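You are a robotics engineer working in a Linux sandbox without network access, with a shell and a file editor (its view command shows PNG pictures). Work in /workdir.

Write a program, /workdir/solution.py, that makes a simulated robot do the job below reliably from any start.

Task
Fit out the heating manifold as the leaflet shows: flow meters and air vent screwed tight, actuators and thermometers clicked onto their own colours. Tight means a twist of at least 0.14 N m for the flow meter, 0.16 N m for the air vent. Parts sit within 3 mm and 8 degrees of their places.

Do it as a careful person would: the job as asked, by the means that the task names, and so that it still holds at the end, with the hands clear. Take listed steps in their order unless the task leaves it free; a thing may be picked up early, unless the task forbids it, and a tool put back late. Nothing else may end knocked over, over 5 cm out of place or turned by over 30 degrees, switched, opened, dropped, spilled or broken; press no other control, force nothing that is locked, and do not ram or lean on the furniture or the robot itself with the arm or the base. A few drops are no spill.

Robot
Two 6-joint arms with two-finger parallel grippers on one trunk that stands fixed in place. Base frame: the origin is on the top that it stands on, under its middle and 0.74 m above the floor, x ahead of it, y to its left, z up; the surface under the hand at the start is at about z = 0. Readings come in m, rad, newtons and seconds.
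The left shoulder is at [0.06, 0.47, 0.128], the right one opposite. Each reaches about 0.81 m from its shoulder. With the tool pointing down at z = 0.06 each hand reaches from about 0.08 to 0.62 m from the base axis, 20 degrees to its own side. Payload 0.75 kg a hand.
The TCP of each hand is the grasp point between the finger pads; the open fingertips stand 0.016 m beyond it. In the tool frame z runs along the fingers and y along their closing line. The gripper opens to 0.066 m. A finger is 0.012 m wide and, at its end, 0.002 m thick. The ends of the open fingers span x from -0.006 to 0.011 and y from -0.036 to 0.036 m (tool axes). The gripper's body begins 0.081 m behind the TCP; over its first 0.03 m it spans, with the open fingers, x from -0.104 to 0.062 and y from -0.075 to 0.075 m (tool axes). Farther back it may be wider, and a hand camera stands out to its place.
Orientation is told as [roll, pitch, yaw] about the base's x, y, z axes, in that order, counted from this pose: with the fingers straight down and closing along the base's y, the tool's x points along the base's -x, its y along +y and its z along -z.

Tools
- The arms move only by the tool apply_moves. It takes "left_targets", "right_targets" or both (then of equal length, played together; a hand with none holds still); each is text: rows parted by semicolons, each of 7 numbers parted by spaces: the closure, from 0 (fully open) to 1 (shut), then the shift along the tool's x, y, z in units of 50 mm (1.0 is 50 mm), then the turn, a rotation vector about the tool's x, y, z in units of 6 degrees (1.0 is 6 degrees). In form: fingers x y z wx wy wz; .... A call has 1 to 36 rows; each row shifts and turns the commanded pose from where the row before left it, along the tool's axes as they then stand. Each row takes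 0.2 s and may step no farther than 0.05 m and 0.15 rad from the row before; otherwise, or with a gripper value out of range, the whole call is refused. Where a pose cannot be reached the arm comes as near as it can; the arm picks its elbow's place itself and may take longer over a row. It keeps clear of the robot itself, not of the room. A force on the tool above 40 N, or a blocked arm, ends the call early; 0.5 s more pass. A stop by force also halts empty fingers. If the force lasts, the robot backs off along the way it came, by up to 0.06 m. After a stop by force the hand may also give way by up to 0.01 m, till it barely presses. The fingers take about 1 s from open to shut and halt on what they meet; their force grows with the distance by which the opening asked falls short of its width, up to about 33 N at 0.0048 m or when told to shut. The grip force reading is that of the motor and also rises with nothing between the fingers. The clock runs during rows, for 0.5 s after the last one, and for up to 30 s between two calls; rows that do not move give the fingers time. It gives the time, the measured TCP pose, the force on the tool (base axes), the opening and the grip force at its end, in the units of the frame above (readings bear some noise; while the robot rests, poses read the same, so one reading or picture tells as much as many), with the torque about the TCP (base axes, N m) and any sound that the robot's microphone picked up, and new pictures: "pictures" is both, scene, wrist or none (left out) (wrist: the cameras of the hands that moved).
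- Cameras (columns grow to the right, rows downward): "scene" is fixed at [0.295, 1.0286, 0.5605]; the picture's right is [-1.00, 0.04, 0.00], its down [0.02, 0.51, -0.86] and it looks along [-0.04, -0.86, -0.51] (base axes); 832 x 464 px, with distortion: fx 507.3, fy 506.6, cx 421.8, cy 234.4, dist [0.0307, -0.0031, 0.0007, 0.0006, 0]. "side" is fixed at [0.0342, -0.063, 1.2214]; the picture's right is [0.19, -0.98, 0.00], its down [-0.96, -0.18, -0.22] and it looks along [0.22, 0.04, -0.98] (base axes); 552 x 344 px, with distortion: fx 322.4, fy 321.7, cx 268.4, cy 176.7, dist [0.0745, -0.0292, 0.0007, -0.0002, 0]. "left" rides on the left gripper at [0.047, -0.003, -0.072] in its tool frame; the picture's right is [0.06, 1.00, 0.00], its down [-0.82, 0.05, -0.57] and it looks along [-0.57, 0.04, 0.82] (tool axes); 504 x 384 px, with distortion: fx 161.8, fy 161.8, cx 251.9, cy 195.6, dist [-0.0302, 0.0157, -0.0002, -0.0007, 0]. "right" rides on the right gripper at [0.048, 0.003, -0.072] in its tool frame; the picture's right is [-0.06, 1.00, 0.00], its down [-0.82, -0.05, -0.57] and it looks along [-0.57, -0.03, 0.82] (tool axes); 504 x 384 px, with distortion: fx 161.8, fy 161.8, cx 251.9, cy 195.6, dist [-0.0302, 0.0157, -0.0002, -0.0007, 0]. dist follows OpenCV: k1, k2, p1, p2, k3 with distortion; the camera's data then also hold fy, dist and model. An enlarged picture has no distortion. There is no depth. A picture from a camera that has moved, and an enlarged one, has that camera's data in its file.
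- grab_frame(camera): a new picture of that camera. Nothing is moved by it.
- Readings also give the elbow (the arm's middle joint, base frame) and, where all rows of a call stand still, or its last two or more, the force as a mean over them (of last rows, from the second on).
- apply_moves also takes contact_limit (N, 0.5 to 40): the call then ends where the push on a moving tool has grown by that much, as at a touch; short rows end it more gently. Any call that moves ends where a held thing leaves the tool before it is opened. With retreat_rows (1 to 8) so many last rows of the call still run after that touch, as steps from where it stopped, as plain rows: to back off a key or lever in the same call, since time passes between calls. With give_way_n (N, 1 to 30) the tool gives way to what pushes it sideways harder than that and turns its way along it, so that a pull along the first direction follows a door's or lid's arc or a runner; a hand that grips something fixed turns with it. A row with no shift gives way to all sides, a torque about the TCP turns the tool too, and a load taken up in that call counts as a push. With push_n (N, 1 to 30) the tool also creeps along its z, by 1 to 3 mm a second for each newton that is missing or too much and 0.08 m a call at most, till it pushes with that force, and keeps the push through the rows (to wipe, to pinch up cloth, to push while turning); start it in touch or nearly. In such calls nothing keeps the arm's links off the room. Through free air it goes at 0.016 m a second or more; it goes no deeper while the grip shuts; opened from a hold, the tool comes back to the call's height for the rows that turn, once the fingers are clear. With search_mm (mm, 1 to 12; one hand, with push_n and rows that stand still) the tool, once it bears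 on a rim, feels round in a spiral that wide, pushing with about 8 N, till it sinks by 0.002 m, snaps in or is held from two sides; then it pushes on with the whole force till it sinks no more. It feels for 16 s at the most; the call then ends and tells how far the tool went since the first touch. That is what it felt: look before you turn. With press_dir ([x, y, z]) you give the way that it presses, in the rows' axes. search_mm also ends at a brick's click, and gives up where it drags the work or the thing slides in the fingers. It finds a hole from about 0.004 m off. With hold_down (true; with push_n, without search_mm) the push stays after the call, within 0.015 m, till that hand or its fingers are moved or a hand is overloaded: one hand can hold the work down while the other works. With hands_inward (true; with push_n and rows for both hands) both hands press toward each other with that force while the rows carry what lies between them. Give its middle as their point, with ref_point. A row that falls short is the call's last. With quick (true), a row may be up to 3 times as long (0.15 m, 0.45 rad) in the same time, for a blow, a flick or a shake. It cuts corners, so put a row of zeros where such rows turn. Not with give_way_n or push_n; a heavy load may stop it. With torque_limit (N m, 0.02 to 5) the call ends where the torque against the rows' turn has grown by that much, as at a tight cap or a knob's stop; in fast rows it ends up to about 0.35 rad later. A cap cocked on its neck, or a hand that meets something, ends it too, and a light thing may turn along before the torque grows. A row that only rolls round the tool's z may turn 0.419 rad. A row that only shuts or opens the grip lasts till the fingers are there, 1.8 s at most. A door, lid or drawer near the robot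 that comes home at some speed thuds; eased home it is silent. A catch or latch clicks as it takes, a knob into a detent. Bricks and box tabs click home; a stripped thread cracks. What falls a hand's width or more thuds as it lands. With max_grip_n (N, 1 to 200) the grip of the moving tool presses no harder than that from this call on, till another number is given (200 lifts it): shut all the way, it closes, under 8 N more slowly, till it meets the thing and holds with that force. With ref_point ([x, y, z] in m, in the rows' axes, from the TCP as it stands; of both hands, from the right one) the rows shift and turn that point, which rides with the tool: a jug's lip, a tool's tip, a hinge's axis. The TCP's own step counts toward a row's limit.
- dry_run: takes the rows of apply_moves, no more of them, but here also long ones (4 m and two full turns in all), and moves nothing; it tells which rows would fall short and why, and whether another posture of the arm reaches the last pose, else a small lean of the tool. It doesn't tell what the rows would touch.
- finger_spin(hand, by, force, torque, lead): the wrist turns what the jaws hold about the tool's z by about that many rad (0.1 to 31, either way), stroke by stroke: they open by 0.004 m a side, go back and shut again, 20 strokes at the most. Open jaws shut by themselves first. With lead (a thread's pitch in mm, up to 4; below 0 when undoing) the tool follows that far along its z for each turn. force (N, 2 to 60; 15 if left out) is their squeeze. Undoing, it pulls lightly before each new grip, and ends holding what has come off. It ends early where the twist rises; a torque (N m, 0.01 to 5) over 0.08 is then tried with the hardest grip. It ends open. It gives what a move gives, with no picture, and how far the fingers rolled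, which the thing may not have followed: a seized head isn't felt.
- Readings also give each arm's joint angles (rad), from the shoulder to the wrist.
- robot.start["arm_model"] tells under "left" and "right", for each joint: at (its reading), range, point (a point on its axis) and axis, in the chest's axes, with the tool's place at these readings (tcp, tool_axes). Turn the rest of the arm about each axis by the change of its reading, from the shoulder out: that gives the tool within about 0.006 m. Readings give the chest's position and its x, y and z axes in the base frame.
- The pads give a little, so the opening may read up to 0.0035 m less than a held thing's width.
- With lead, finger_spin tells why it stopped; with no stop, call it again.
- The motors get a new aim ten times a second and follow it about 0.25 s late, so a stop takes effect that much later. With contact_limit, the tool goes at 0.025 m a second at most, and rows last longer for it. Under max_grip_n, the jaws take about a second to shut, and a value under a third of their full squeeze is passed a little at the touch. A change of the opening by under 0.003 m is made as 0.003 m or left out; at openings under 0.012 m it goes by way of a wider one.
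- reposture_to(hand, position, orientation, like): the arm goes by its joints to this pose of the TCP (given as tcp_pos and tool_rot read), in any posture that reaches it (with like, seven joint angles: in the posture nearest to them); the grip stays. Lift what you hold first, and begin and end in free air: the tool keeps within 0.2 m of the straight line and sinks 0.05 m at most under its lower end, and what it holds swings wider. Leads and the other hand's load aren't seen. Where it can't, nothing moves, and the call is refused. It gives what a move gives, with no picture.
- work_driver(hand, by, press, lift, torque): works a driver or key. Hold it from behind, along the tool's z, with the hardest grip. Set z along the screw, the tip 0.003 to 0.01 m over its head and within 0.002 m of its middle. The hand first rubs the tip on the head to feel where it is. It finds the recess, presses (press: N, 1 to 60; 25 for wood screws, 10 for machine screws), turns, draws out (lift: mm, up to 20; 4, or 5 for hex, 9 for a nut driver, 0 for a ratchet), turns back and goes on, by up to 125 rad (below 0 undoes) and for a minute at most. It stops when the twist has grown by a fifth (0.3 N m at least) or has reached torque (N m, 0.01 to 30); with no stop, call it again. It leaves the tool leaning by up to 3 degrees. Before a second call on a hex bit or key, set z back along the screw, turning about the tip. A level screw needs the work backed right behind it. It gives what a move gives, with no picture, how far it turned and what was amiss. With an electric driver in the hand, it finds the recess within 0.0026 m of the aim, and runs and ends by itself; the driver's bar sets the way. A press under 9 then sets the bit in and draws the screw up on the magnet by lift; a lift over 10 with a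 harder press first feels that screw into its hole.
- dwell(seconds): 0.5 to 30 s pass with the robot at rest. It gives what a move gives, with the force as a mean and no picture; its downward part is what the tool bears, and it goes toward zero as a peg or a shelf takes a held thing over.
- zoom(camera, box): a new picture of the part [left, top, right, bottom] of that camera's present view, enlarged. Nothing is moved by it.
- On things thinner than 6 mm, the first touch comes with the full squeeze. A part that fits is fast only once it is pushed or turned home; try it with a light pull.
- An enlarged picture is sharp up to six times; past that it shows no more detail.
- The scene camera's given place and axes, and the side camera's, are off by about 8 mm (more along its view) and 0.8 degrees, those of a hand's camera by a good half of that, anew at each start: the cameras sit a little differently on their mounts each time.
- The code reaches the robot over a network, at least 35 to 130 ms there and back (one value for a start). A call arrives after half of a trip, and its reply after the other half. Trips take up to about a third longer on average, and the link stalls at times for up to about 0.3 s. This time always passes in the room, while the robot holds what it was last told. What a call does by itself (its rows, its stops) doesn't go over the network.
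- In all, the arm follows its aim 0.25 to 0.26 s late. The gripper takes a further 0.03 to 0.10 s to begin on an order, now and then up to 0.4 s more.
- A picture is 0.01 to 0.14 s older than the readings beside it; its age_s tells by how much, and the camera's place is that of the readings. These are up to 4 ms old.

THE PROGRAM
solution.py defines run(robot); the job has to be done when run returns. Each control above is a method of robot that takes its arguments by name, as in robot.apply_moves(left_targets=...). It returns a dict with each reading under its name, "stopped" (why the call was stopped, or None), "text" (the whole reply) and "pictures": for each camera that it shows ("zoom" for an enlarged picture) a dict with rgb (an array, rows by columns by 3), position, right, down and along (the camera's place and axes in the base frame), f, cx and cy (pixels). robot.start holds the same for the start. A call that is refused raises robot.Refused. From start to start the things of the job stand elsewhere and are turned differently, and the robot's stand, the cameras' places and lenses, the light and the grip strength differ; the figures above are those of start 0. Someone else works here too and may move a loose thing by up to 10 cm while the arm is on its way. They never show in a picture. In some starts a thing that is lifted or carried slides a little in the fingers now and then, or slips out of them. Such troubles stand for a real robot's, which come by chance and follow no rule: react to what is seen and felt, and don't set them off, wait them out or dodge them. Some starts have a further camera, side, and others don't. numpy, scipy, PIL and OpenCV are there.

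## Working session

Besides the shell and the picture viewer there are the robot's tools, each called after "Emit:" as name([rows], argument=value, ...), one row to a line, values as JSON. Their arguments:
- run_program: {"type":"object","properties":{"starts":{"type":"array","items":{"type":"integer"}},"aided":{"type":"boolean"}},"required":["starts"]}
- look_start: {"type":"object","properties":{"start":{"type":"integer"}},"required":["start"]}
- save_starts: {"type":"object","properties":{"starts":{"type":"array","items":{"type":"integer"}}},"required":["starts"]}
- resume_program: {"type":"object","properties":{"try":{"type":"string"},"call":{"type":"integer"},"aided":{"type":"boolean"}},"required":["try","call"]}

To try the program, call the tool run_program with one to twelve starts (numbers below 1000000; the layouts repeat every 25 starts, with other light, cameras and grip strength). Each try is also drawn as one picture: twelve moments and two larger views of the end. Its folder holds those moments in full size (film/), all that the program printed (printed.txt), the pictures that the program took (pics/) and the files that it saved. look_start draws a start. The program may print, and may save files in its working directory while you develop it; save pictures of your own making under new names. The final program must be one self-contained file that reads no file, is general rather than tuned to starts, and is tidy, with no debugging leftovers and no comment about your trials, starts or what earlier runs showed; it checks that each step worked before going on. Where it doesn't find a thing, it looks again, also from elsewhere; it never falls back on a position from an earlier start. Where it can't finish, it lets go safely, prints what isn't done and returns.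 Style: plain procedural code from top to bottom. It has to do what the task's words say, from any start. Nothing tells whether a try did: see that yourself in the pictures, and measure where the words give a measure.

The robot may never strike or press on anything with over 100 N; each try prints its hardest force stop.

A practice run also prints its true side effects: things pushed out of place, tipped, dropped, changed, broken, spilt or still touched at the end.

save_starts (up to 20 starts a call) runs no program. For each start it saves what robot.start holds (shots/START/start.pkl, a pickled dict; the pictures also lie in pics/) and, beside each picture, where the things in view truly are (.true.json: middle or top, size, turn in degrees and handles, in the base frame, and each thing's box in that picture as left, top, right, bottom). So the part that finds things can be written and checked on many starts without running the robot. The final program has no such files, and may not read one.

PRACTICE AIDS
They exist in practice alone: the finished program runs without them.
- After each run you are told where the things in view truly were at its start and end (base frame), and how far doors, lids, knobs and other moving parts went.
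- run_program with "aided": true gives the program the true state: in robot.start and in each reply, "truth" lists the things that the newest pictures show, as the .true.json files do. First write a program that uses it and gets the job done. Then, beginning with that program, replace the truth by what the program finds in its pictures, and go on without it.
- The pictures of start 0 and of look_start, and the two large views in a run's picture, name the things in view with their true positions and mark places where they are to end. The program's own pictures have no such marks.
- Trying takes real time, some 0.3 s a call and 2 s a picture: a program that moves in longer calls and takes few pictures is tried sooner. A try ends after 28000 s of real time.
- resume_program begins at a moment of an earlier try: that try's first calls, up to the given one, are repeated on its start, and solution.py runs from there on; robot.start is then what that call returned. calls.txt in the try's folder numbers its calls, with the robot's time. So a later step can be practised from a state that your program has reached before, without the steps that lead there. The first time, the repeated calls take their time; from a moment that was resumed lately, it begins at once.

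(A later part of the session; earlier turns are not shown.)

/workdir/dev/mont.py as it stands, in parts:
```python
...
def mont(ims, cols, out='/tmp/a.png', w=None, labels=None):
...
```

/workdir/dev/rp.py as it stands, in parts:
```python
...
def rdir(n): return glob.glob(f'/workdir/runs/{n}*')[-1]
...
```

Emit:
run_program(starts=[72,74,75,76,77,78,79,80,81,82,83,84])

```text
start 72: the program ran to its end; ended at 1618 s after 877 calls; force stops 0; side effects: none; picture: runs/043_start72/film.png
truly, at the start (base frame, m): locking collar middle [0.447, 0.282, 0.007], turned -136.0 degrees; locking collar middle [0.577, 0.386, 0.007], turned -153.0 degrees; locking collar middle [0.505, -0.04, 0.007], turned 162.0 degrees; locking collar middle [0.452, -0.049, 0.007], turned 145.0 degrees; valve insert middle [0.463, -0.473, 0.016], turned 151.0 degrees; valve insert middle [0.152, -0.34, 0.016], turned 60.0 degrees; valve insert middle [0.457, -0.263, 0.016], turned 1.0 degrees; valve insert middle [0.362, -0.509, 0.016], turned -46.0 degrees; yellow actuator middle [0.145, -0.203, 0.02], turned 86.0 degrees; blue actuator middle [0.395, -0.407, 0.02], turned 99.0 degrees; green actuator middle [0.302, -0.549, 0.02], turned -3.0 degrees; orange actuator middle [0.551, -0.211, 0.02], turned -12.0 degrees; flow meter middle [0.424, 0.438, 0.011], turned 109.0 degrees; flow meter middle [0.465, 0.203, 0.011], turned 153.0 degrees; flow meter middle [0.182, 0.166, 0.011], turned 117.0 degrees; flow meter middle [0.548, 0.501, 0.011], turned 60.0 degrees
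truly, at the end (base frame, m): locking collar middle [0.377, 0.031, 0.113], turned -175.0 degrees; locking collar middle [0.377, 0.086, 0.113], turned 174.0 degrees; locking collar middle [0.378, -0.024, 0.113], turned 162.0 degrees; locking collar middle [0.378, -0.079, 0.113], turned 60.0 degrees; valve insert middle [0.267, 0.085, 0.095], turned -145.0 degrees; valve insert middle [0.269, -0.08, 0.095], turned -174.0 degrees; valve insert middle [0.268, -0.025, 0.097], turned 35.0 degrees; valve insert middle [0.268, 0.031, 0.095], turned 19.0 degrees; yellow actuator middle [0.268, -0.024, 0.108], turned -85.0 degrees; blue actuator middle [0.267, 0.086, 0.108], turned -115.0 degrees; green actuator middle [0.268, 0.031, 0.108], turned -95.0 degrees; orange actuator middle [0.268, -0.079, 0.108], turned -78.0 degrees; flow meter middle [0.378, -0.079, 0.114], turned -165.0 degrees; flow meter middle [0.377, 0.086, 0.114], turned 91.0 degrees; flow meter middle [0.378, 0.031, 0.114], turned -140.0 degrees; flow meter middle [0.378, -0.024, 0.114], turned -171.0 degrees
The manifold is fitted out.

start 74: the program ran to its end; ended at 1398 s after 748 calls; force stops 0; side effects: none; picture: runs/043_start74/film.png
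truly, at the start (base frame, m): locking collar middle [0.164, 0.342, 0.007], turned 147.0 degrees; locking collar middle [0.363, 0.568, 0.007], turned 95.0 degrees; locking collar middle [0.489, 0.105, 0.007], turned 48.0 degrees; locking collar middle [0.488, 0.539, 0.007], turned -57.0 degrees; valve insert middle [0.211, -0.267, 0.016], turned 9.0 degrees; valve insert middle [0.534, -0.023, 0.016], turned 178.0 degrees; valve insert middle [0.202, -0.112, 0.016], turned -126.0 degrees; valve insert middle [0.424, -0.373, 0.016], turned -126.0 degrees; yellow actuator middle [0.292, -0.502, 0.02], turned 164.0 degrees; blue actuator middle [0.399, -0.287, 0.02], turned 79.0 degrees; green actuator middle [0.361, -0.17, 0.02], turned -59.0 degrees; orange actuator middle [0.474, -0.219, 0.02], turned -172.0 degrees; flow meter middle [0.493, 0.38, 0.011], turned 146.0 degrees; flow meter middle [0.499, 0.219, 0.011], turned -89.0 degrees; flow meter middle [0.571, 0.311, 0.011], turned -64.0 degrees; flow meter middle [0.164, 0.242, 0.011], turned 169.0 degrees
truly, at the end (base frame, m): locking collar middle [0.378, -0.03, 0.113], turned 6.0 degrees; locking collar middle [0.378, 0.025, 0.113], turned 12.0 degrees; locking collar middle [0.378, 0.079, 0.113], turned 44.0 degrees; locking collar middle [0.378, 0.135, 0.113], turned -125.0 degrees; valve insert middle [0.269, 0.08, 0.095], turned 34.0 degrees; valve insert middle [0.268, -0.03, 0.096], turned -168.0 degrees; valve insert middle [0.269, 0.136, 0.096], turned -175.0 degrees; yellow actuator middle [0.268, 0.025, 0.108], turned -180.0 degrees; blue actuator middle [0.269, 0.135, 0.108], turned -162.0 degrees; green actuator middle [0.269, 0.08, 0.108], turned -74.0 degrees; orange actuator middle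 [0.268, -0.03, 0.108], turned -90.0 degrees; flow meter middle [0.379, 0.135, 0.114], turned 69.0 degrees; flow meter middle [0.379, 0.08, 0.114], turned -136.0 degrees; flow meter middle [0.378, 0.025, 0.114], turned -159.0 degrees; flow meter middle [0.378, -0.03, 0.114], turned 176.0 degrees; air vent middle [0.378, -0.088, 0.113], turned 180.0 degrees
The manifold is fitted out.

start 75: the program ran to its end; ended at 1507 s after 759 calls; force stops 0; side effects: none; picture: runs/043_start75/film.png
truly, at the start (base frame, m): locking collar middle [0.122, 0.311, 0.007], turned -149.0 degrees; locking collar middle [0.475, 0.118, 0.007], turned -172.0 degrees; locking collar middle [0.494, 0.55, 0.007], turned -152.0 degrees; locking collar middle [0.22, 0.45, 0.007], turned 14.0 degrees; valve insert middle [0.135, -0.265, 0.016], turned 3.0 degrees; valve insert middle [0.497, -0.056, 0.016], turned -119.0 degrees; valve insert middle [0.194, -0.067, 0.016], turned -173.0 degrees; valve insert middle [0.432, -0.18, 0.016], turned -145.0 degrees; yellow actuator middle [0.113, -0.005, 0.02], turned 128.0 degrees; blue actuator middle [0.478, -0.117, 0.02], turned 9.0 degrees; green actuator middle [0.358, -0.339, 0.02], turned 65.0 degrees; orange actuator middle [0.567, -0.249, 0.02], turned -172.0 degrees; flow meter middle [0.589, 0.471, 0.011], turned 133.0 degrees; flow meter middle [0.517, 0.45, 0.011], turned -41.0 degrees; flow meter middle [0.453, 0.344, 0.011], turned -109.0 degrees; flow meter middle [0.453, 0.397, 0.011], turned 38.0 degrees
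truly, at the end (base frame, m): locking collar middle [0.377, 0.075, 0.113], turned -110.0 degrees; locking collar middle [0.378, 0.185, 0.113], turned 166.0 degrees; locking collar middle [0.378, 0.129, 0.113], turned 128.0 degrees; locking collar middle [0.376, 0.02, 0.113], turned 144.0 degrees; valve insert middle [0.267, 0.129, 0.097], turned 74.0 degrees; valve insert middle [0.268, 0.075, 0.095], turned -108.0 degrees; valve insert middle [0.267, 0.02, 0.095], turned -179.0 degrees; valve insert middle [0.268, 0.185, 0.095], turned 106.0 degrees; yellow actuator middle [0.267, 0.075, 0.108], turned -135.0 degrees; blue actuator middle [0.268, 0.185, 0.108], turned 78.0 degrees; green actuator middle [0.268, 0.13, 0.108], turned -119.0 degrees; orange actuator middle [0.267, 0.02, 0.108], turned -91.0 degrees; flow meter middle [0.378, 0.184, 0.114], turned 21.0 degrees; flow meter middle [0.377, 0.074, 0.114], turned -120.0 degrees; flow meter middle [0.378, 0.129, 0.114], turned -125.0 degrees; flow meter middle [0.377, 0.019, 0.114], turned -146.0 degrees
The manifold is fitted out.

start 76: the program ran to its end; ended at 1535 s after 806 calls; force stops 0; side effects: none; picture: runs/043_start76/film.png
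truly, at the start (base frame, m): locking collar middle [0.113, -0.011, 0.007], turned -47.0 degrees; locking collar middle [0.248, 0.38, 0.007], turned -59.0 degrees; locking collar middle [0.561, 0.086, 0.007], turned 111.0 degrees; locking collar middle [0.441, 0.152, 0.007], turned -56.0 degrees; valve insert middle [0.422, -0.602, 0.016], turned 123.0 degrees; valve insert middle [0.217, -0.495, 0.016], turned -175.0 degrees; valve insert middle [0.286, -0.297, 0.016], turned -100.0 degrees; valve insert middle [0.453, -0.252, 0.016], turned -148.0 degrees; yellow actuator middle [0.396, -0.401, 0.02], turned 170.0 degrees; blue actuator middle [0.167, -0.266, 0.02], turned 19.0 degrees; green actuator middle [0.257, -0.648, 0.02], turned -115.0 degrees; orange actuator middle [0.492, -0.417, 0.02], turned 144.0 degrees; flow meter middle [0.485, 0.336, 0.011], turned 106.0 degrees; flow meter middle [0.175, 0.16, 0.011], turned -128.0 degrees; flow meter middle [0.147, 0.256, 0.011], turned -151.0 degrees; flow meter middle [0.477, 0.052, 0.011], turned -36.0 degrees
truly, at the end (base frame, m): locking collar middle [0.38, -0.017, 0.113], turned -120.0 degrees; locking collar middle [0.378, -0.182, 0.113], turned -135.0 degrees; locking collar middle [0.379, -0.071, 0.113], turned 82.0 degrees; locking collar middle [0.379, -0.127, 0.113], turned -45.0 degrees; valve insert middle [0.269, -0.126, 0.096], turned -155.0 degrees; valve insert middle [0.27, -0.071, 0.095], turned -149.0 degrees; valve insert middle [0.271, -0.015, 0.095], turned 153.0 degrees; yellow actuator middle [0.269, -0.126, 0.108], turned -104.0 degrees; blue actuator middle [0.27, -0.016, 0.108], turned 172.0 degrees; green actuator middle [0.269, -0.071, 0.108], turned -66.0 degrees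; orange actuator middle [0.268, -0.181, 0.108], turned -90.0 degrees; flow meter middle [0.379, -0.072, 0.114], turned 173.0 degrees; flow meter middle [0.38, -0.017, 0.114], turned -13.0 degrees; flow meter middle [0.379, -0.127, 0.114], turned 148.0 degrees; flow meter middle [0.378, -0.182, 0.114], turned -61.0 degrees; air vent middle [0.377, -0.24, 0.113], turned -51.0 degrees
The manifold is fitted out.

start 77: the program ran to its end; ended at 13210 s after 5770 calls; force stops 0; side effects: none; picture: runs/043_start77/film.png
truly, at the start (base frame, m): locking collar middle [0.468, 0.12, 0.007], turned 55.0 degrees; locking collar middle [0.479, 0.218, 0.007], turned -104.0 degrees; locking collar middle [0.603, 0.359, 0.007], turned 32.0 degrees; locking collar middle [0.5, 0.327, 0.007], turned 23.0 degrees; valve insert middle [0.225, -0.276, 0.016], turned 170.0 degrees; valve insert middle [0.37, -0.424, 0.016], turned 83.0 degrees; valve insert middle [0.202, -0.113, 0.016], turned -29.0 degrees; valve insert middle [0.376, -0.249, 0.016], turned -144.0 degrees; yellow actuator middle [0.415, -0.331, 0.02], turned 61.0 degrees; blue actuator middle [0.397, -0.578, 0.02], turned -17.0 degrees; green actuator middle [0.233, -0.549, 0.02], turned 142.0 degrees; orange actuator middle [0.481, -0.013, 0.02], turned -119.0 degrees; flow meter middle [0.19, 0.035, 0.011], turned -11.0 degrees; flow meter middle [0.383, 0.162, 0.011], turned 50.0 degrees; flow meter middle [0.098, 0.185, 0.011], turned 158.0 degrees; flow meter middle [0.336, 0.457, 0.011], turned -10.0 degrees
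truly, at the end (base frame, m): locking collar middle [0.382, 0.103, 0.007], turned 57.0 degrees; locking collar middle [0.379, -0.075, 0.113], turned -173.0 degrees; locking collar middle [0.38, -0.021, 0.113], turned -23.0 degrees; locking collar middle [0.38, 0.034, 0.113], turned -70.0 degrees; valve insert middle [0.225, -0.276, 0.016], turned 170.0 degrees; valve insert middle [0.37, -0.424, 0.016], turned 83.0 degrees; valve insert middle [0.202, -0.113, 0.016], turned -29.0 degrees; valve insert middle [0.376, -0.249, 0.016], turned -144.0 degrees; yellow actuator middle [0.415, -0.331, 0.02], turned 61.0 degrees; blue actuator middle [0.397, -0.578, 0.02], turned -17.0 degrees; green actuator middle [0.233, -0.549, 0.02], turned 142.0 degrees; orange actuator middle [0.481, -0.013, 0.02], turned -119.0 degrees; flow meter middle [0.379, -0.076, 0.114], turned 172.0 degrees; flow meter middle [0.379, -0.131, 0.114], turned -171.0 degrees; flow meter middle [0.38, 0.034, 0.114], turned 50.0 degrees; flow meter middle [0.38, -0.021, 0.114], turned -166.0 degrees
Stopped: the collar could not be fitted: no collar is found.
Not done: collar, air vent, valve insert, valve insert, valve insert, valve insert, blue actuator, green actuator, yellow actuator, orange actuator, red thermometer, blue thermometer.

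start 78: the program ran to its end; ended at 1536 s after 840 calls; force stops 0; side effects: none; picture: runs/043_start78/film.png
truly, at the start (base frame, m): locking collar middle [0.397, 0.201, 0.007], turned -55.0 degrees; locking collar middle [0.481, 0.036, 0.007], turned -73.0 degrees; locking collar middle [0.396, -0.106, 0.007], turned -178.0 degrees; locking collar middle [0.411, 0.016, 0.007], turned -96.0 degrees; valve insert middle [0.412, -0.383, 0.016], turned 90.0 degrees; valve insert middle [0.38, -0.609, 0.016], turned 136.0 degrees; valve insert middle [0.498, -0.577, 0.016], turned -125.0 degrees; valve insert middle [0.369, -0.4, 0.016], turned -118.0 degrees; yellow actuator middle [0.316, -0.49, 0.02], turned -32.0 degrees; blue actuator middle [0.237, -0.696, 0.02], turned -93.0 degrees; green actuator middle [0.406, -0.323, 0.02], turned -82.0 degrees; orange actuator middle [0.123, -0.32, 0.02], turned -5.0 degrees; flow meter middle [0.147, 0.281, 0.011], turned -5.0 degrees; flow meter middle [0.222, 0.357, 0.011], turned 141.0 degrees; flow meter middle [0.373, 0.358, 0.011], turned 39.0 degrees; flow meter middle [0.045, -0.091, 0.011], turned -62.0 degrees
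truly, at the end (base frame, m): locking collar middle [0.33, -0.231, 0.113], turned -41.0 degrees; locking collar middle [0.33, -0.177, 0.113], turned 31.0 degrees; locking collar middle [0.33, -0.122, 0.113], turned 126.0 degrees; locking collar middle [0.331, -0.067, 0.113], turned -133.0 degrees; valve insert middle [0.221, -0.12, 0.095], turned 79.0 degrees; valve insert middle [0.221, -0.065, 0.095], turned -131.0 degrees; valve insert middle [0.22, -0.23, 0.096], turned -46.0 degrees; valve insert middle [0.22, -0.176, 0.096], turned -76.0 degrees; yellow actuator middle [0.221, -0.176, 0.108], turned -91.0 degrees; blue actuator middle [0.221, -0.066, 0.108], turned -89.0 degrees; green actuator middle [0.221, -0.121, 0.108], turned -85.0 degrees; orange actuator middle [0.22, -0.231, 0.108], turned -76.0 degrees; flow meter middle [0.331, -0.176, 0.114], turned 133.0 degrees; flow meter middle [0.33, -0.231, 0.114], turned -39.0 degrees; flow meter middle [0.331, -0.066, 0.114], turned 162.0 degrees; flow meter middle [0.331, -0.121, 0.114], turned -54.0 degrees
The manifold is fitted out.

start 79: the program ran to its end; ended at 1468 s after 737 calls; force stops 0; side effects: none; picture: runs/043_start79/film.png
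truly, at the start (base frame, m): locking collar middle [0.529, 0.295, 0.007], turned 127.0 degrees; locking collar middle [0.201, 0.273, 0.007], turned 148.0 degrees; locking collar middle [0.468, 0.09, 0.007], turned -70.0 degrees; locking collar middle [0.26, 0.442, 0.007], turned 0.0 degrees; valve insert middle [0.239, -0.362, 0.016], turned -115.0 degrees; valve insert middle [0.463, -0.118, 0.016], turned -110.0 degrees; valve insert middle [0.062, -0.297, 0.016], turned -131.0 degrees; valve insert middle [0.494, -0.3, 0.016], turned 172.0 degrees; yellow actuator middle [0.382, -0.392, 0.02], turned -6.0 degrees; blue actuator middle [0.416, -0.245, 0.02], turned 21.0 degrees; green actuator middle [0.468, -0.055, 0.02], turned -30.0 degrees; orange actuator middle [0.153, -0.052, 0.02], turned -164.0 degrees; flow meter middle [0.43, 0.369, 0.011], turned -30.0 degrees; flow meter middle [0.267, 0.339, 0.011], turned 14.0 degrees; flow meter middle [0.149, 0.197, 0.011], turned 119.0 degrees; flow meter middle [0.424, 0.522, 0.011], turned 105.0 degrees
truly, at the end (base frame, m): locking collar middle [0.378, -0.025, 0.113], turned 68.0 degrees; locking collar middle [0.379, 0.085, 0.113], turned 62.0 degrees; locking collar middle [0.379, -0.081, 0.113], turned -44.0 degrees; locking collar middle [0.379, 0.03, 0.113], turned -151.0 degrees; valve insert middle [0.27, 0.085, 0.095], turned -36.0 degrees; valve insert middle [0.269, -0.08, 0.095], turned -44.0 degrees; valve insert middle [0.269, 0.029, 0.097], turned -143.0 degrees; yellow actuator middle [0.269, -0.025, 0.108], turned -96.0 degrees; blue actuator middle [0.269, 0.085, 0.108], turned 178.0 degrees; green actuator middle [0.269, 0.03, 0.108], turned 179.0 degrees; orange actuator middle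 [0.269, -0.08, 0.108], turned -87.0 degrees; flow meter middle [0.379, -0.08, 0.114], turned 79.0 degrees; flow meter middle [0.379, -0.025, 0.114], turned -109.0 degrees; flow meter middle [0.379, 0.03, 0.114], turned -171.0 degrees; flow meter middle [0.379, 0.085, 0.114], turned 60.0 degrees; air vent middle [0.378, -0.138, 0.113], turned 108.0 degrees
The manifold is fitted out.

start 80: the program ran to its end; ended at 1446 s after 757 calls; force stops 0; side effects: none; picture: runs/043_start80/film.png
truly, at the start (base frame, m): locking collar middle [0.507, 0.343, 0.007], turned -106.0 degrees; locking collar middle [0.365, 0.3, 0.007], turned 45.0 degrees; locking collar middle [0.439, 0.353, 0.007], turned -34.0 degrees; locking collar middle [0.409, 0.172, 0.007], turned -94.0 degrees; valve insert middle [0.326, -0.393, 0.016], turned -171.0 degrees; valve insert middle [0.067, -0.202, 0.016], turned 124.0 degrees; valve insert middle [0.239, -0.231, 0.016], turned 106.0 degrees; valve insert middle [0.482, -0.29, 0.016], turned -5.0 degrees; yellow actuator middle [0.026, -0.307, 0.02], turned 81.0 degrees; blue actuator middle [0.33, -0.323, 0.02], turned -11.0 degrees; green actuator middle [0.198, -0.556, 0.02], turned -80.0 degrees; orange actuator middle [0.342, -0.234, 0.02], turned 96.0 degrees; flow meter middle [0.286, 0.498, 0.011], turned -170.0 degrees; flow meter middle [0.034, 0.218, 0.011], turned 160.0 degrees; flow meter middle [0.315, 0.304, 0.011], turned -25.0 degrees; flow meter middle [0.376, 0.524, 0.011], turned -23.0 degrees
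truly, at the end (base frame, m): locking collar middle [0.279, 0.033, 0.113], turned -155.0 degrees; locking collar middle [0.281, -0.077, 0.113], turned 33.0 degrees; locking collar middle [0.278, 0.088, 0.113], turned -78.0 degrees; locking collar middle [0.279, -0.022, 0.113], turned -104.0 degrees; valve insert middle [0.17, -0.024, 0.096], turned -120.0 degrees; valve insert middle [0.169, 0.086, 0.095], turned 112.0 degrees; valve insert middle [0.171, -0.079, 0.095], turned 55.0 degrees; yellow actuator middle [0.17, -0.024, 0.108], turned -76.0 degrees; blue actuator middle [0.168, 0.086, 0.108], turned -128.0 degrees; green actuator middle [0.169, 0.031, 0.108], turned -75.0 degrees; orange actuator middle [0.17, -0.079, 0.108], turned -150.0 degrees; flow meter middle [0.279, 0.032, 0.114], turned -32.0 degrees; flow meter middle [0.28, -0.023, 0.114], turned 135.0 degrees; flow meter middle [0.28, -0.078, 0.114], turned 153.0 degrees; flow meter middle [0.278, 0.087, 0.114], turned -134.0 degrees; air vent middle [0.281, -0.136, 0.113], turned -163.0 degrees
The manifold is fitted out.

start 81: the program ran to its end; ended at 1569 s after 831 calls; force stops 0; side effects: none; picture: runs/043_start81/film.png
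truly, at the start (base frame, m): locking collar middle [0.58, 0.292, 0.007], turned -27.0 degrees; locking collar middle [0.144, 0.094, 0.007], turned 155.0 degrees; locking collar middle [0.437, -0.101, 0.007], turned 55.0 degrees; locking collar middle [0.385, 0.309, 0.007], turned -166.0 degrees; valve insert middle [0.182, -0.423, 0.016], turned -73.0 degrees; valve insert middle [0.145, -0.213, 0.016], turned -12.0 degrees; valve insert middle [0.414, -0.433, 0.016], turned -152.0 degrees; valve insert middle [0.079, -0.166, 0.016], turned -34.0 degrees; yellow actuator middle [0.102, -0.327, 0.02], turned 111.0 degrees; blue actuator middle [0.44, -0.517, 0.02], turned -57.0 degrees; green actuator middle [0.392, -0.368, 0.02], turned 102.0 degrees; orange actuator middle [0.132, -0.622, 0.02], turned 68.0 degrees; flow meter middle [0.532, 0.186, 0.011], turned 12.0 degrees; flow meter middle [0.106, 0.268, 0.011], turned 135.0 degrees; flow meter middle [0.432, 0.176, 0.011], turned 67.0 degrees; flow meter middle [0.279, 0.412, 0.011], turned 109.0 degrees
truly, at the end (base frame, m): locking collar middle [0.328, -0.125, 0.113], turned -61.0 degrees; locking collar middle [0.329, -0.016, 0.113], turned -115.0 degrees; locking collar middle [0.329, -0.07, 0.113], turned 70.0 degrees; locking collar middle [0.329, -0.18, 0.113], turned -84.0 degrees; valve insert middle [0.219, -0.18, 0.095], turned 163.0 degrees; valve insert middle [0.219, -0.07, 0.095], turned 39.0 degrees; valve insert middle [0.219, -0.015, 0.096], turned -46.0 degrees; yellow actuator middle [0.218, -0.125, 0.108], turned -89.0 degrees; blue actuator middle [0.219, -0.015, 0.108], turned -76.0 degrees; green actuator middle [0.219, -0.07, 0.108], turned -91.0 degrees; orange actuator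 middle [0.218, -0.18, 0.108], turned -84.0 degrees; flow meter middle [0.329, -0.07, 0.114], turned -147.0 degrees; flow meter middle [0.328, -0.18, 0.114], turned -118.0 degrees; flow meter middle [0.329, -0.015, 0.114], turned 80.0 degrees; flow meter middle [0.328, -0.125, 0.114], turned -10.0 degrees; air vent middle [0.328, -0.238, 0.113], turned -35.0 degrees
The manifold is fitted out.

start 82: the program ran to its end; ended at 1467 s after 782 calls; force stops 0; side effects: none; picture: runs/043_start82/film.png
truly, at the start (base frame, m): locking collar middle [0.45, 0.544, 0.007], turned -145.0 degrees; locking collar middle [0.598, 0.39, 0.007], turned -136.0 degrees; locking collar middle [0.182, 0.368, 0.007], turned -38.0 degrees; locking collar middle [0.5, 0.278, 0.007], turned 130.0 degrees; valve insert middle [0.284, -0.487, 0.016], turned 12.0 degrees; valve insert middle [0.458, -0.111, 0.016], turned -75.0 degrees; valve insert middle [0.462, -0.033, 0.016], turned 118.0 degrees; valve insert middle [0.448, -0.288, 0.016], turned 178.0 degrees; yellow actuator middle [0.516, -0.387, 0.02], turned -64.0 degrees; blue actuator middle [0.378, -0.257, 0.02], turned 71.0 degrees; green actuator middle [0.514, -0.272, 0.02], turned -158.0 degrees; orange actuator middle [0.086, -0.257, 0.02], turned -83.0 degrees; flow meter middle [0.432, 0.373, 0.011], turned 76.0 degrees; flow meter middle [0.082, 0.086, 0.011], turned -54.0 degrees; flow meter middle [0.47, 0.219, 0.011], turned 48.0 degrees; flow meter middle [0.147, 0.188, 0.011], turned 143.0 degrees
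truly, at the end (base frame, m): locking collar middle [0.379, 0.028, 0.113], turned 158.0 degrees; locking collar middle [0.379, 0.084, 0.113], turned 167.0 degrees; locking collar middle [0.378, -0.08, 0.113], turned 176.0 degrees; locking collar middle [0.379, -0.026, 0.113], turned 81.0 degrees; valve insert middle [0.269, 0.084, 0.097], turned 88.0 degrees; valve insert middle [0.269, -0.024, 0.095], turned -138.0 degrees; valve insert middle [0.268, -0.079, 0.095], turned 61.0 degrees; valve insert middle [0.269, 0.03, 0.095], turned -155.0 degrees; yellow actuator middle [0.268, -0.025, 0.108], turned -78.0 degrees; blue actuator middle [0.269, 0.085, 0.108], turned 163.0 degrees; green actuator middle [0.269, 0.03, 0.108], turned -149.0 degrees; orange actuator middle [0.268, -0.08, 0.108], turned -76.0 degrees; flow meter middle [0.379, 0.029, 0.114], turned -143.0 degrees; flow meter middle [0.379, 0.084, 0.114], turned 52.0 degrees; flow meter middle [0.378, -0.081, 0.114], turned 176.0 degrees; flow meter middle [0.378, -0.026, 0.114], turned -179.0 degrees
The manifold is fitted out.

start 83: the program ran to its end; ended at 1599 s after 832 calls; force stops 0; side effects: none; picture: runs/043_start83/film.png
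truly, at the start (base frame, m): locking collar middle [0.52, 0.132, 0.007], turned -25.0 degrees; locking collar middle [0.446, 0.14, 0.007], turned 23.0 degrees; locking collar middle [0.459, 0.05, 0.007], turned 166.0 degrees; locking collar middle [0.204, 0.271, 0.007], turned -111.0 degrees; valve insert middle [0.472, -0.285, 0.016], turned 87.0 degrees; valve insert middle [0.221, -0.335, 0.016], turned 154.0 degrees; valve insert middle [0.199, -0.416, 0.016], turned -42.0 degrees; valve insert middle [0.118, -0.584, 0.016], turned -126.0 degrees; yellow actuator middle [0.393, -0.546, 0.02], turned 61.0 degrees; blue actuator middle [0.359, -0.378, 0.02], turned -179.0 degrees; green actuator middle [0.174, -0.152, 0.02], turned 5.0 degrees; orange actuator middle [0.436, -0.438, 0.02], turned 30.0 degrees; flow meter middle [0.3, 0.404, 0.011], turned 48.0 degrees; flow meter middle [0.19, 0.105, 0.011], turned 14.0 degrees; flow meter middle [0.526, 0.268, 0.011], turned -107.0 degrees; flow meter middle [0.439, 0.323, 0.011], turned 35.0 degrees
truly, at the end (base frame, m): locking collar middle [0.379, -0.016, 0.113], turned -62.0 degrees; locking collar middle [0.379, -0.127, 0.113], turned 24.0 degrees; locking collar middle [0.378, -0.181, 0.113], turned -152.0 degrees; locking collar middle [0.38, -0.071, 0.113], turned -70.0 degrees; valve insert middle [0.27, -0.015, 0.095], turned 131.0 degrees; valve insert middle [0.27, -0.07, 0.095], turned 175.0 degrees; yellow actuator middle [0.269, -0.125, 0.108], turned -94.0 degrees; blue actuator middle [0.269, -0.015, 0.108], turned -71.0 degrees; green actuator middle [0.269, -0.07, 0.108], turned 83.0 degrees; orange actuator middle [0.269, -0.18, 0.108], turned -90.0 degrees; flow meter middle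 [0.379, -0.016, 0.114], turned 131.0 degrees; flow meter middle [0.379, -0.181, 0.114], turned -122.0 degrees; flow meter middle [0.379, -0.126, 0.114], turned -67.0 degrees; flow meter middle [0.379, -0.071, 0.114], turned -165.0 degrees; air vent middle [0.378, -0.239, 0.113], turned -31.0 degrees; red thermometer middle [0.38, 0.039, 0.092], turned 168.0 degrees
The manifold is fitted out.

start 84: the program ran to its end; ended at 1755 s after 914 calls; force stops 0; side effects: none; picture: runs/043_start84/film.png
truly, at the start (base frame, m): locking collar middle [0.151, 0.134, 0.007], turned 35.0 degrees; locking collar middle [0.325, 0.519, 0.007], turned -78.0 degrees; locking collar middle [0.54, 0.203, 0.007], turned -162.0 degrees; locking collar middle [0.47, 0.169, 0.007], turned 106.0 degrees; valve insert middle [0.398, -0.205, 0.016], turned 164.0 degrees; valve insert middle [0.485, -0.045, 0.016], turned 47.0 degrees; valve insert middle [0.116, -0.18, 0.016], turned 156.0 degrees; valve insert middle [0.19, -0.527, 0.016], turned 131.0 degrees; yellow actuator middle [0.32, -0.562, 0.02], turned 21.0 degrees; blue actuator middle [0.2, -0.438, 0.02], turned -61.0 degrees; green actuator middle [0.432, -0.297, 0.02], turned 167.0 degrees; orange actuator middle [0.062, -0.258, 0.02], turned -59.0 degrees; flow meter middle [0.231, 0.523, 0.011], turned -9.0 degrees; flow meter middle [0.15, 0.288, 0.011], turned 155.0 degrees; flow meter middle [0.448, 0.369, 0.011], turned 144.0 degrees; flow meter middle [0.469, 0.057, 0.011], turned 109.0 degrees
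truly, at the end (base frame, m): locking collar middle [0.379, -0.024, 0.113], turned 19.0 degrees; locking collar middle [0.38, -0.079, 0.113], turned 145.0 degrees; locking collar middle [0.378, 0.086, 0.113], turned -150.0 degrees; locking collar middle [0.379, 0.032, 0.113], turned 89.0 degrees; valve insert middle [0.269, 0.085, 0.095], turned 157.0 degrees; valve insert middle [0.27, -0.079, 0.096], turned -7.0 degrees; yellow actuator middle [0.269, -0.025, 0.108], turned -93.0 degrees; blue actuator middle [0.269, 0.085, 0.108], turned -120.0 degrees; green actuator middle [0.269, 0.03, 0.108], turned -75.0 degrees; orange actuator middle [0.27, -0.08, 0.108], turned -74.0 degrees; flow meter middle [0.379, 0.086, 0.114], turned -13.0 degrees; flow meter middle [0.379, -0.024, 0.114], turned 152.0 degrees; flow meter middle [0.379, 0.031, 0.114], turned -127.0 degrees; flow meter middle [0.38, -0.079, 0.114], turned 26.0 degrees; air vent middle [0.38, -0.137, 0.113], turned 116.0 degrees; red thermometer middle [0.378, 0.141, 0.092], turned -151.0 degrees
The manifold is fitted out.
```

```bash
cd /workdir && ./sm 043 | cut -c1-150 | awk '!/no collar is found/ || c++<2'
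```

```text
043_start72 prep 217.900 acts 33 taps 25 staging 3 twists 0.3 0.28 0.31 0.28 0.35 | [877] real s 1762.514 cpu 110.309
     [456] air vent 8 : the hand does not get to its place
     [633] blue actuator 4 : the part is not in the fingers as it should be
     [815] red thermometer 9 : no grasp brings it to its place
     [633]  stopped in row 6 (right hand): the held thing left the tool
043_start74 prep 221.000 acts 27 taps 20 staging 2 twists 0.3 0.34 0.3 0.31 0.34 | [748] real s 1515.641 cpu 88.061
043_start75 prep 235.000 acts 30 taps 20 staging 2 twists 0.26 0.31 0.3 0.35 0.37 | [759] real s 1688.019 cpu 112.043
     [431] valve insert 4 : the part is not seen where it was
     [74]  right hand out of reach, approached as far as the arm can: row 23 (row 23: the arm would meet the robot's body; short by 0.0
     [75]  right hand out of reach, approached as far as the arm can: row 1 (row 1: the arm would meet the robot's body; short by 0.032
043_start76 prep 183.100 acts 38 taps 21 staging 4 twists 0.35 0.28 0.31 0.29 0.34 | [806] real s 1659.203 cpu 102.019
     [77] flow meter 0 : the part is not seen where it was
     [655] green actuator 5 : the part is not in the fingers as it should be
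     [753] red thermometer 9 : the part does not lie as it was thought to
     [756] red thermometer 9 : the part does not lie as it was thought to
     [655]  stopped in row 6 (right hand): the held thing left the tool
043_start77 prep 183.700 acts 47 taps 7 staging 1 twists 0.3 0.23 0.42 0.27 | [5770] real s 9410.810 cpu 1762.960
     [263] flow meter 3 : no grasp brings it to its place
     [327] collar 0 : the part is not seen where it was
     [672] collar 3 : no collar is found
     [1007] collar 3 : no collar is found
     [65]  right hand out of reach, approached as far as the arm can: row 18 (row 18: the arm would meet the robot's body; short by 0.0
     [594]  left hand out of reach, approached as far as the arm can: row 17 (row 17: the arm would meet the robot's body; short by 0.0
     [595]  left hand out of reach, approached as far as the arm can: row 1 (row 1: the arm would meet the robot's body; short by 0.042
     [769]  left hand out of reach, approached as far as the arm can: row 32 (row 32: the arm would meet the robot's body; short by 0.0
     [770]  left hand out of reach, approached as far as the arm can: row 1 (row 1: the arm would meet the robot's body; short by 0.03 
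     [986]  right hand out of reach, approached as far as the arm can: row 19 (row 19: the arm would meet the robot's body; short by 0.
     [987]  right hand out of reach, approached as far as the arm can: row 1 (row 1: the arm would meet the robot's body; short by 0.03
     [997]  left hand out of reach, approached as far as the arm can: row 18 (row 18: the arm would meet the robot's body; short by 0.0
     [998]  left hand out of reach, approached as far as the arm can: row 1 (row 1: the arm would meet the robot's body; short by 0.042
     [1318]  left hand out of reach, approached as far as the arm can: row 16 (row 16: the arm would meet the robot's body; short by 0.
     [1319]  left hand out of reach, approached as far as the arm can: row 1 (row 1: the arm would meet the robot's body; short by 0.02
     [1645]  right hand out of reach, approached as far as the arm can: row 17 (row 17: the arm would meet the robot's body; short by 0
     [1646]  right hand out of reach, approached as far as the arm can: row 1 (row 1: the arm would meet the robot's body; short by 0.0
     [2335]  left hand out of reach, approached as far as the arm can: row 22 (row 22: the arm would meet the robot's body; short by 0.
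     [2336]  left hand out of reach, approached as far as the arm can: row 1 (row 1: the arm would meet the robot's body; short by 0.03
     [2683]  left hand out of reach, approached as far as the arm can: row 17 (row 17: the arm would meet the robot's body; short by 0.
     [2684]  left hand out of reach, approached as far as the arm can: row 1 (row 1: the arm would meet the robot's body; short by 0.04
     [2885]  left hand out of reach, approached as far as the arm can: row 17 (row 17: the arm would meet the robot's body; short by 0.
     [2886]  left hand out of reach, approached as far as the arm can: row 1 (row 1: the arm would meet the robot's body; short by 0.02
     [3046]  left hand out of reach, approached as far as the arm can: row 18 (row 18: the arm would meet the robot's body; short by 0.
     [3047]  left hand out of reach, approached as far as the arm can: row 1 (row 1: the arm would meet the robot's body; short by 0.03
     [3138]  right hand out of reach, approached as far as the arm can: row 25 (row 25: the arm would meet the robot's body; short by 0
     [3139]  right hand out of reach, approached as far as the arm can: row 1 (row 1: the arm would meet the robot's body; short by 0.0
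     [3348]  right hand out of reach, approached as far as the arm can: row 17 (row 17: the arm would meet the robot's body; short by 0
     [3349]  right hand out of reach, approached as far as the arm can: row 1 (row 1: the arm would meet the robot's body; short by 0.0
     [3362]  left hand out of reach, approached as far as the arm can: row 17 (row 17: the arm would meet the robot's body; short by 0.
     [3363]  left hand out of reach, approached as far as the arm can: row 1 (row 1: the arm would meet the robot's body; short by 0.04
     [3633]  left hand out of reach, approached as far as the arm can: row 16 (row 16: the arm would meet the robot's body; short by 0.
     [3634]  left hand out of reach, approached as far as the arm can: row 1 (row 1: the arm would meet the robot's body; short by 0.01
     [3681]  right hand out of reach, approached as far as the arm can: row 16 (row 16: the arm would meet the robot's body; short by 0
     [3682]  right hand out of reach, approached as far as the arm can: row 1 (row 1: the arm would meet the robot's body; short by 0.0
     [4029]  left hand out of reach, approached as far as the arm can: row 27 (row 27: the arm would meet the robot's body; short by 0.
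     [4030]  left hand out of reach, approached as far as the arm can: row 1 (row 1: the arm would meet the robot's body; short by 0.03
     [4382]  left hand out of reach, approached as far as the arm can: row 15 (row 15: the arm would meet the robot's body; short by 0.
     [4383]  left hand out of reach, approached as far as the arm can: row 1 (row 1: the arm would meet the robot's body; short by 0.03
     [5068]  left hand out of reach, approached as far as the arm can: row 16 (row 16: the arm would meet the robot's body; short by 0.
     [5069]  left hand out of reach, approached as far as the arm can: row 1 (row 1: the arm would meet the robot's body; short by 0.03
     [5414]  left hand out of reach, approached as far as the arm can: row 17 (row 17: the arm would meet the robot's body; short by 0.
     [5415]  left hand out of reach, approached as far as the arm can: row 1 (row 1: the arm would meet the robot's body; short by 0.04
043_start78 prep 213.600 acts 33 taps 20 staging 4 twists 0.27 0.3 0.32 0.34 0.33 | [840] real s 1668.546 cpu 99.898
     [341] collar 1 : the part is not seen where it was
043_start79 prep 211.200 acts 31 taps 20 staging 1 twists 0.26 0.27 0.29 0.3 0.35 | [737] real s 1624.555 cpu 129.295
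     [250] flow meter 3 : no grasp brings it to its place
043_start80 prep 210.600 acts 31 taps 20 staging 2 twists 0.38 0.3 0.26 0.4 0.31 | [757] real s 1606.316 cpu 98.247
     [140] flow meter 1 : the part is not in the fingers as it should be
     [214] flow meter 2 : the part does not lie as it was thought to
     [140]  stopped in row 6 (left hand): the held thing left the tool
043_start81 prep 217.800 acts 30 taps 25 staging 4 twists 0.29 0.3 0.29 0.37 0.33 | [831] real s 1717.372 cpu 109.670
043_start82 prep 188.900 acts 31 taps 21 staging 2 twists 0.36 0.25 0.32 0.28 0.36 | [782] real s 1666.866 cpu 99.117
     [193] flow meter 2 : the arm was stopped on its way: stopped in row 10 (left hand): the held thing left the tool; the commanded pos
     [656] yellow actuator 6 : the arm was stopped on its way: stopped in row 5 (right hand): the held thing left the tool; the commanded pos
     [193]  stopped in row 10 (left hand): the held thing left the tool
     [656]  stopped in row 5 (right hand): the held thing left the tool
043_start83 prep 225.700 acts 34 taps 26 staging 4 twists 0.31 0.29 0.26 0.29 0.35 | [832] real s 1817.958 cpu 118.802
     [264] flow meter 3 : the part is not seen where it was
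     [512] valve insert 6 : the part does not lie as it was thought to
     [791] blue thermometer 10 : the part does not lie as it was thought to
043_start84 prep 205.200 acts 57 taps 20 staging 2 twists 0.29 0.32 0.32 0.28 0.25 | [914] real s 1860.134 cpu 162.948
     [276] flow meter 3 : the part is not in the fingers as it should be
     [283] flow meter 3 : no grasp brings it to its place
     [298] flow meter 3 : no grasp brings it to its place
     [315] flow meter 3 : no grasp brings it to its place
     [335] flow meter 3 : no grasp brings it to its place
     [352] flow meter 3 : no grasp brings it to its place
     [368] flow meter 3 : no flow meter is found
     [377] flow meter 3 : no grasp brings it to its place
     [538] air vent 8 : the part does not lie as it was thought to
     [669] valve insert 6 : the part is not seen where it was
     [677] valve insert 6 : the hand does not get to its place
     [886] blue thermometer 10 : the part does not lie as it was thought to
     [276]  stopped in row 6 (left hand): the held thing left the tool
     [293]  stopped in row 5 (right hand): the held thing left the tool
     [347]  stopped in row 4 (left hand): the held thing left the tool
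     [671]  right hand out of reach, approached as far as the arm can: row 22 (row 22: the arm would meet the robot's body; short by 0.
     [672]  right hand out of reach, approached as far as the arm can: row 1 (row 1: the arm would meet the robot's body; short by 0.00
     [674]  right hand out of reach, approached as far as the arm can: row 1 (row 1: the arm would meet the robot's body; short by 0.01
     [675]  right hand out of reach, approached as far as the arm can: row 1 (row 1: the arm would meet the robot's body; short by 0.00
     [676]  right hand out of reach, approached as far as the arm can: row 1 (row 1: the arm would meet the robot's body; short by 0.00
     [677]  right hand out of reach, approached as far as the arm can: row 1 (row 1: the arm would meet the robot's body; short by 0.01
     [746]  right hand out of reach, approached as far as the arm can: row 3 (row 3: the arm would meet the robot's body; short by 0.00
```

View /workdir/runs/043_start77/film.png

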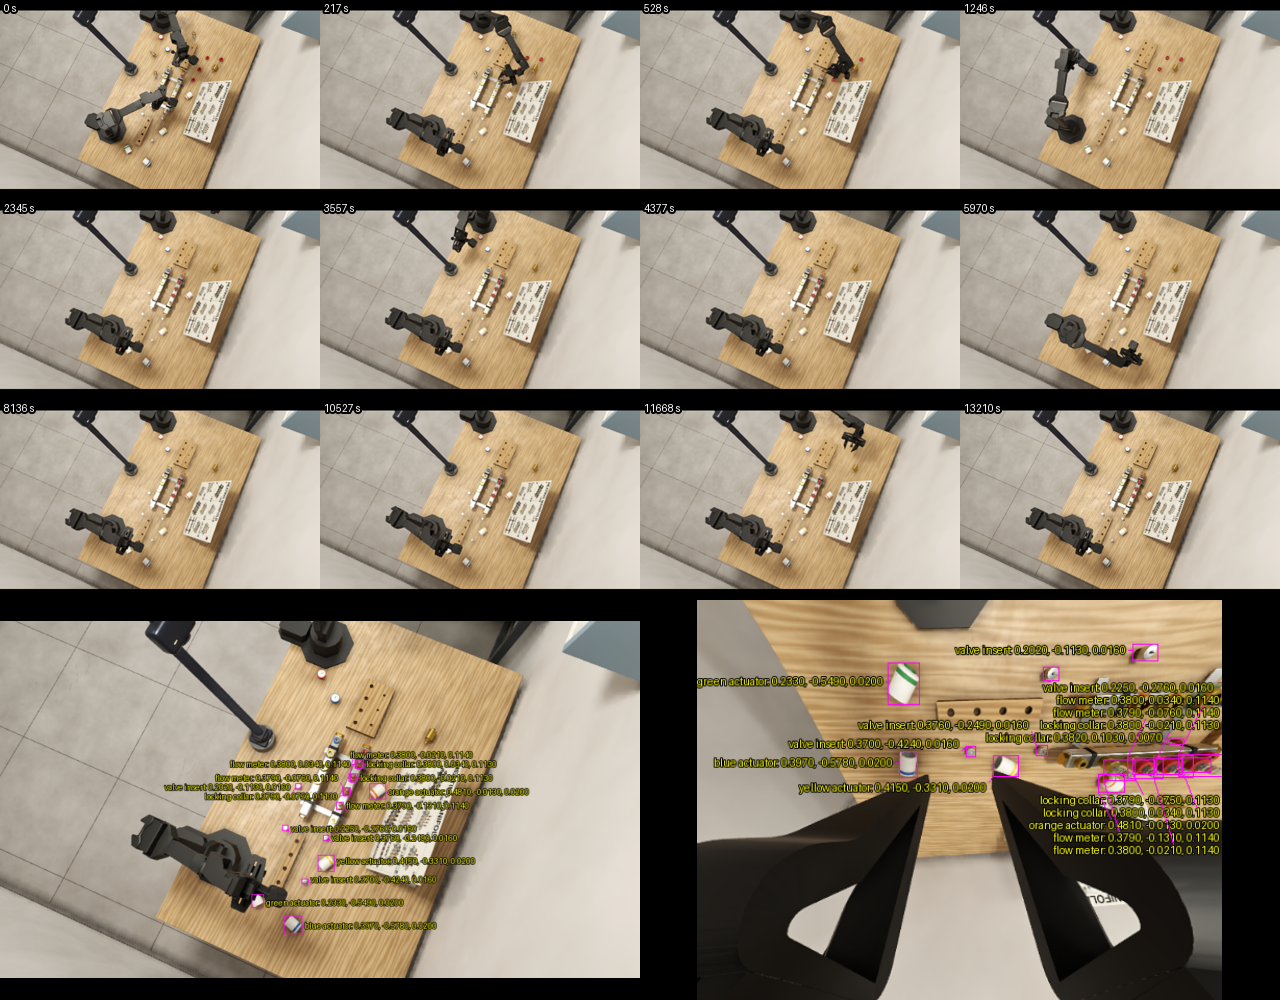

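```bash
cd /workdir && ./lg 043_start77 322 335 170 | head -30; ls runs/043_start77/dbg | awk -F_ '$1>=320 && $1<=345' | tr '\n' ' '; cat > /tmp/s.py <<'E'
fs=sorted(f for f in glob.glob(rdir('043_start77')+'/dbg/03[2-4]*parts*') if int(f.split('/')[-1][:4])>=325)[:6]
mont(fs,3,w=560,labels=[f.split('/')[-1] for f in fs])
E
./rx /tmp/s.py; du -sh runs/043_start77; df -h /workdir | tail -1
```

```text
[323] ===== collar 0 t 604.300 
[323] plan collar [2.22 -9. 2.29 -9. 2.18 -9. 2.2 -9. ] mount [1.9 1.87] pick [1.66 -1. 1.67 -1. 1.63 -1. 1.62 -1. ]
[323] -> 2.288 left [472.16 119.61 7.32] direct 0.028 [3.24 0. 20.42] -7.500 [0. 0. 1.] [382.69 35.05 107.7 ]
[327] again orange actuator 0.791 [0.85 15. 0.49 0. 0.69] [-0.8 -2.24 0.28]
[327] again collar -0.556 [0. 0. 0.74 0. 0.4 ] [0. 0. 0.]
[327] again collar -0.634 [0.04 90. -0.98 0. 0.83] [1.5 -0.71 -0.03]
[327] ===== collar 0 t 614.400 the part is not seen where it was
[330] again valve insert -1.000 [0. 0. 0. 0. 0.] [0. 0. 0.]
[330] again valve insert -1.000 [0. 0. 0. 0. 0.] [0. 0. 0.]
[330] again valve insert -1.000 [0. 0. 0. 0. 0.] [0. 0. 0.]
[330] again blue thermometer -1.000 [0. 0. 0. 0. 0.] [0. 0. 0.]
[330] again orange actuator 1.218 [0.81 104. 0.81 0.46 0.78] [1.04 1.62 -0.19]
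[330] again collar 1.154 [0.84 28. 0.9 0. 0.7 ] [-0.67 1.02 -0.11]
[330] again collar 1.235 [0.97 21. 0.91 0. 0.77] [1.26 1.31 0.11]
[330] again collar 1.131 [0.95 14. 0.9 0. 0.8 ] [1.08 0.77 0.11]
[330] again air vent 1.127 [0.74 68. 0.81 0. 0.78] [0.95 1.22 -0.15]
[332] again valve insert -1.000 [0. 0. 0. 0. 0.] [0. 0. 0.]
[332] again valve insert -1.000 [0. 0. 0. 0. 0.] [0. 0. 0.]
[332] again valve insert -1.000 [0. 0. 0. 0. 0.] [0. 0. 0.]
[332] again blue thermometer -0.800 [0. 0. 0.49 0.49 -0.31] [0. 0. 0.]
[332] again orange actuator 1.101 [0.72 85. 0.78 0.31 0.81] [-0.73 -2.05 -0.03]
[332] again collar 1.314 [0.97 30. 0.93 0. 0.73] [-0.17 -1.67 0.06]
[332] again collar -0.467 [0. 0. 0.89 0. 0.59] [0. 0. 0.]
[332] again air vent 1.204 [0.79 72. 0.86 0. 0.79] [-0.25 -0.98 -0.21]
[334] again valve insert -1.000 [0. 0. 0. 0. 0.] [0. 0. 0.]
[334] again valve insert -1.000 [0. 0. 0. 0. 0.] [0. 0. 0.]
[334] again blue thermometer 1.238 [0.94 39. 0.78 0.81 0.5 ] [0.62 -0.72 -0.35]
[334] again orange actuator 0.898 [0.76 75. 0.4 0.19 0.72] [0.3 -3.62 -1.52]
[334] again collar 1.261 [0.96 25. 0.91 0. 0.8 ] [0.68 -0.64 0.04]
[334] again collar 1.283 [0.96 28. 0.91 0. 0.8 ] [0.63 -1.96 -0.02]
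0321_66home.jpg 0321_67inspect.jpg 0327_68parts.jpg 0330_69parts.jpg 0332_70parts.jpg 0334_71parts.jpg 0337_72parts.jpg 0340_73parts.jpg 0342_74parts.jpg 0344_75parts.jpg 1.4G	runs/043_start77
/dev/vda        252G  9.2G   72G  12% /
```

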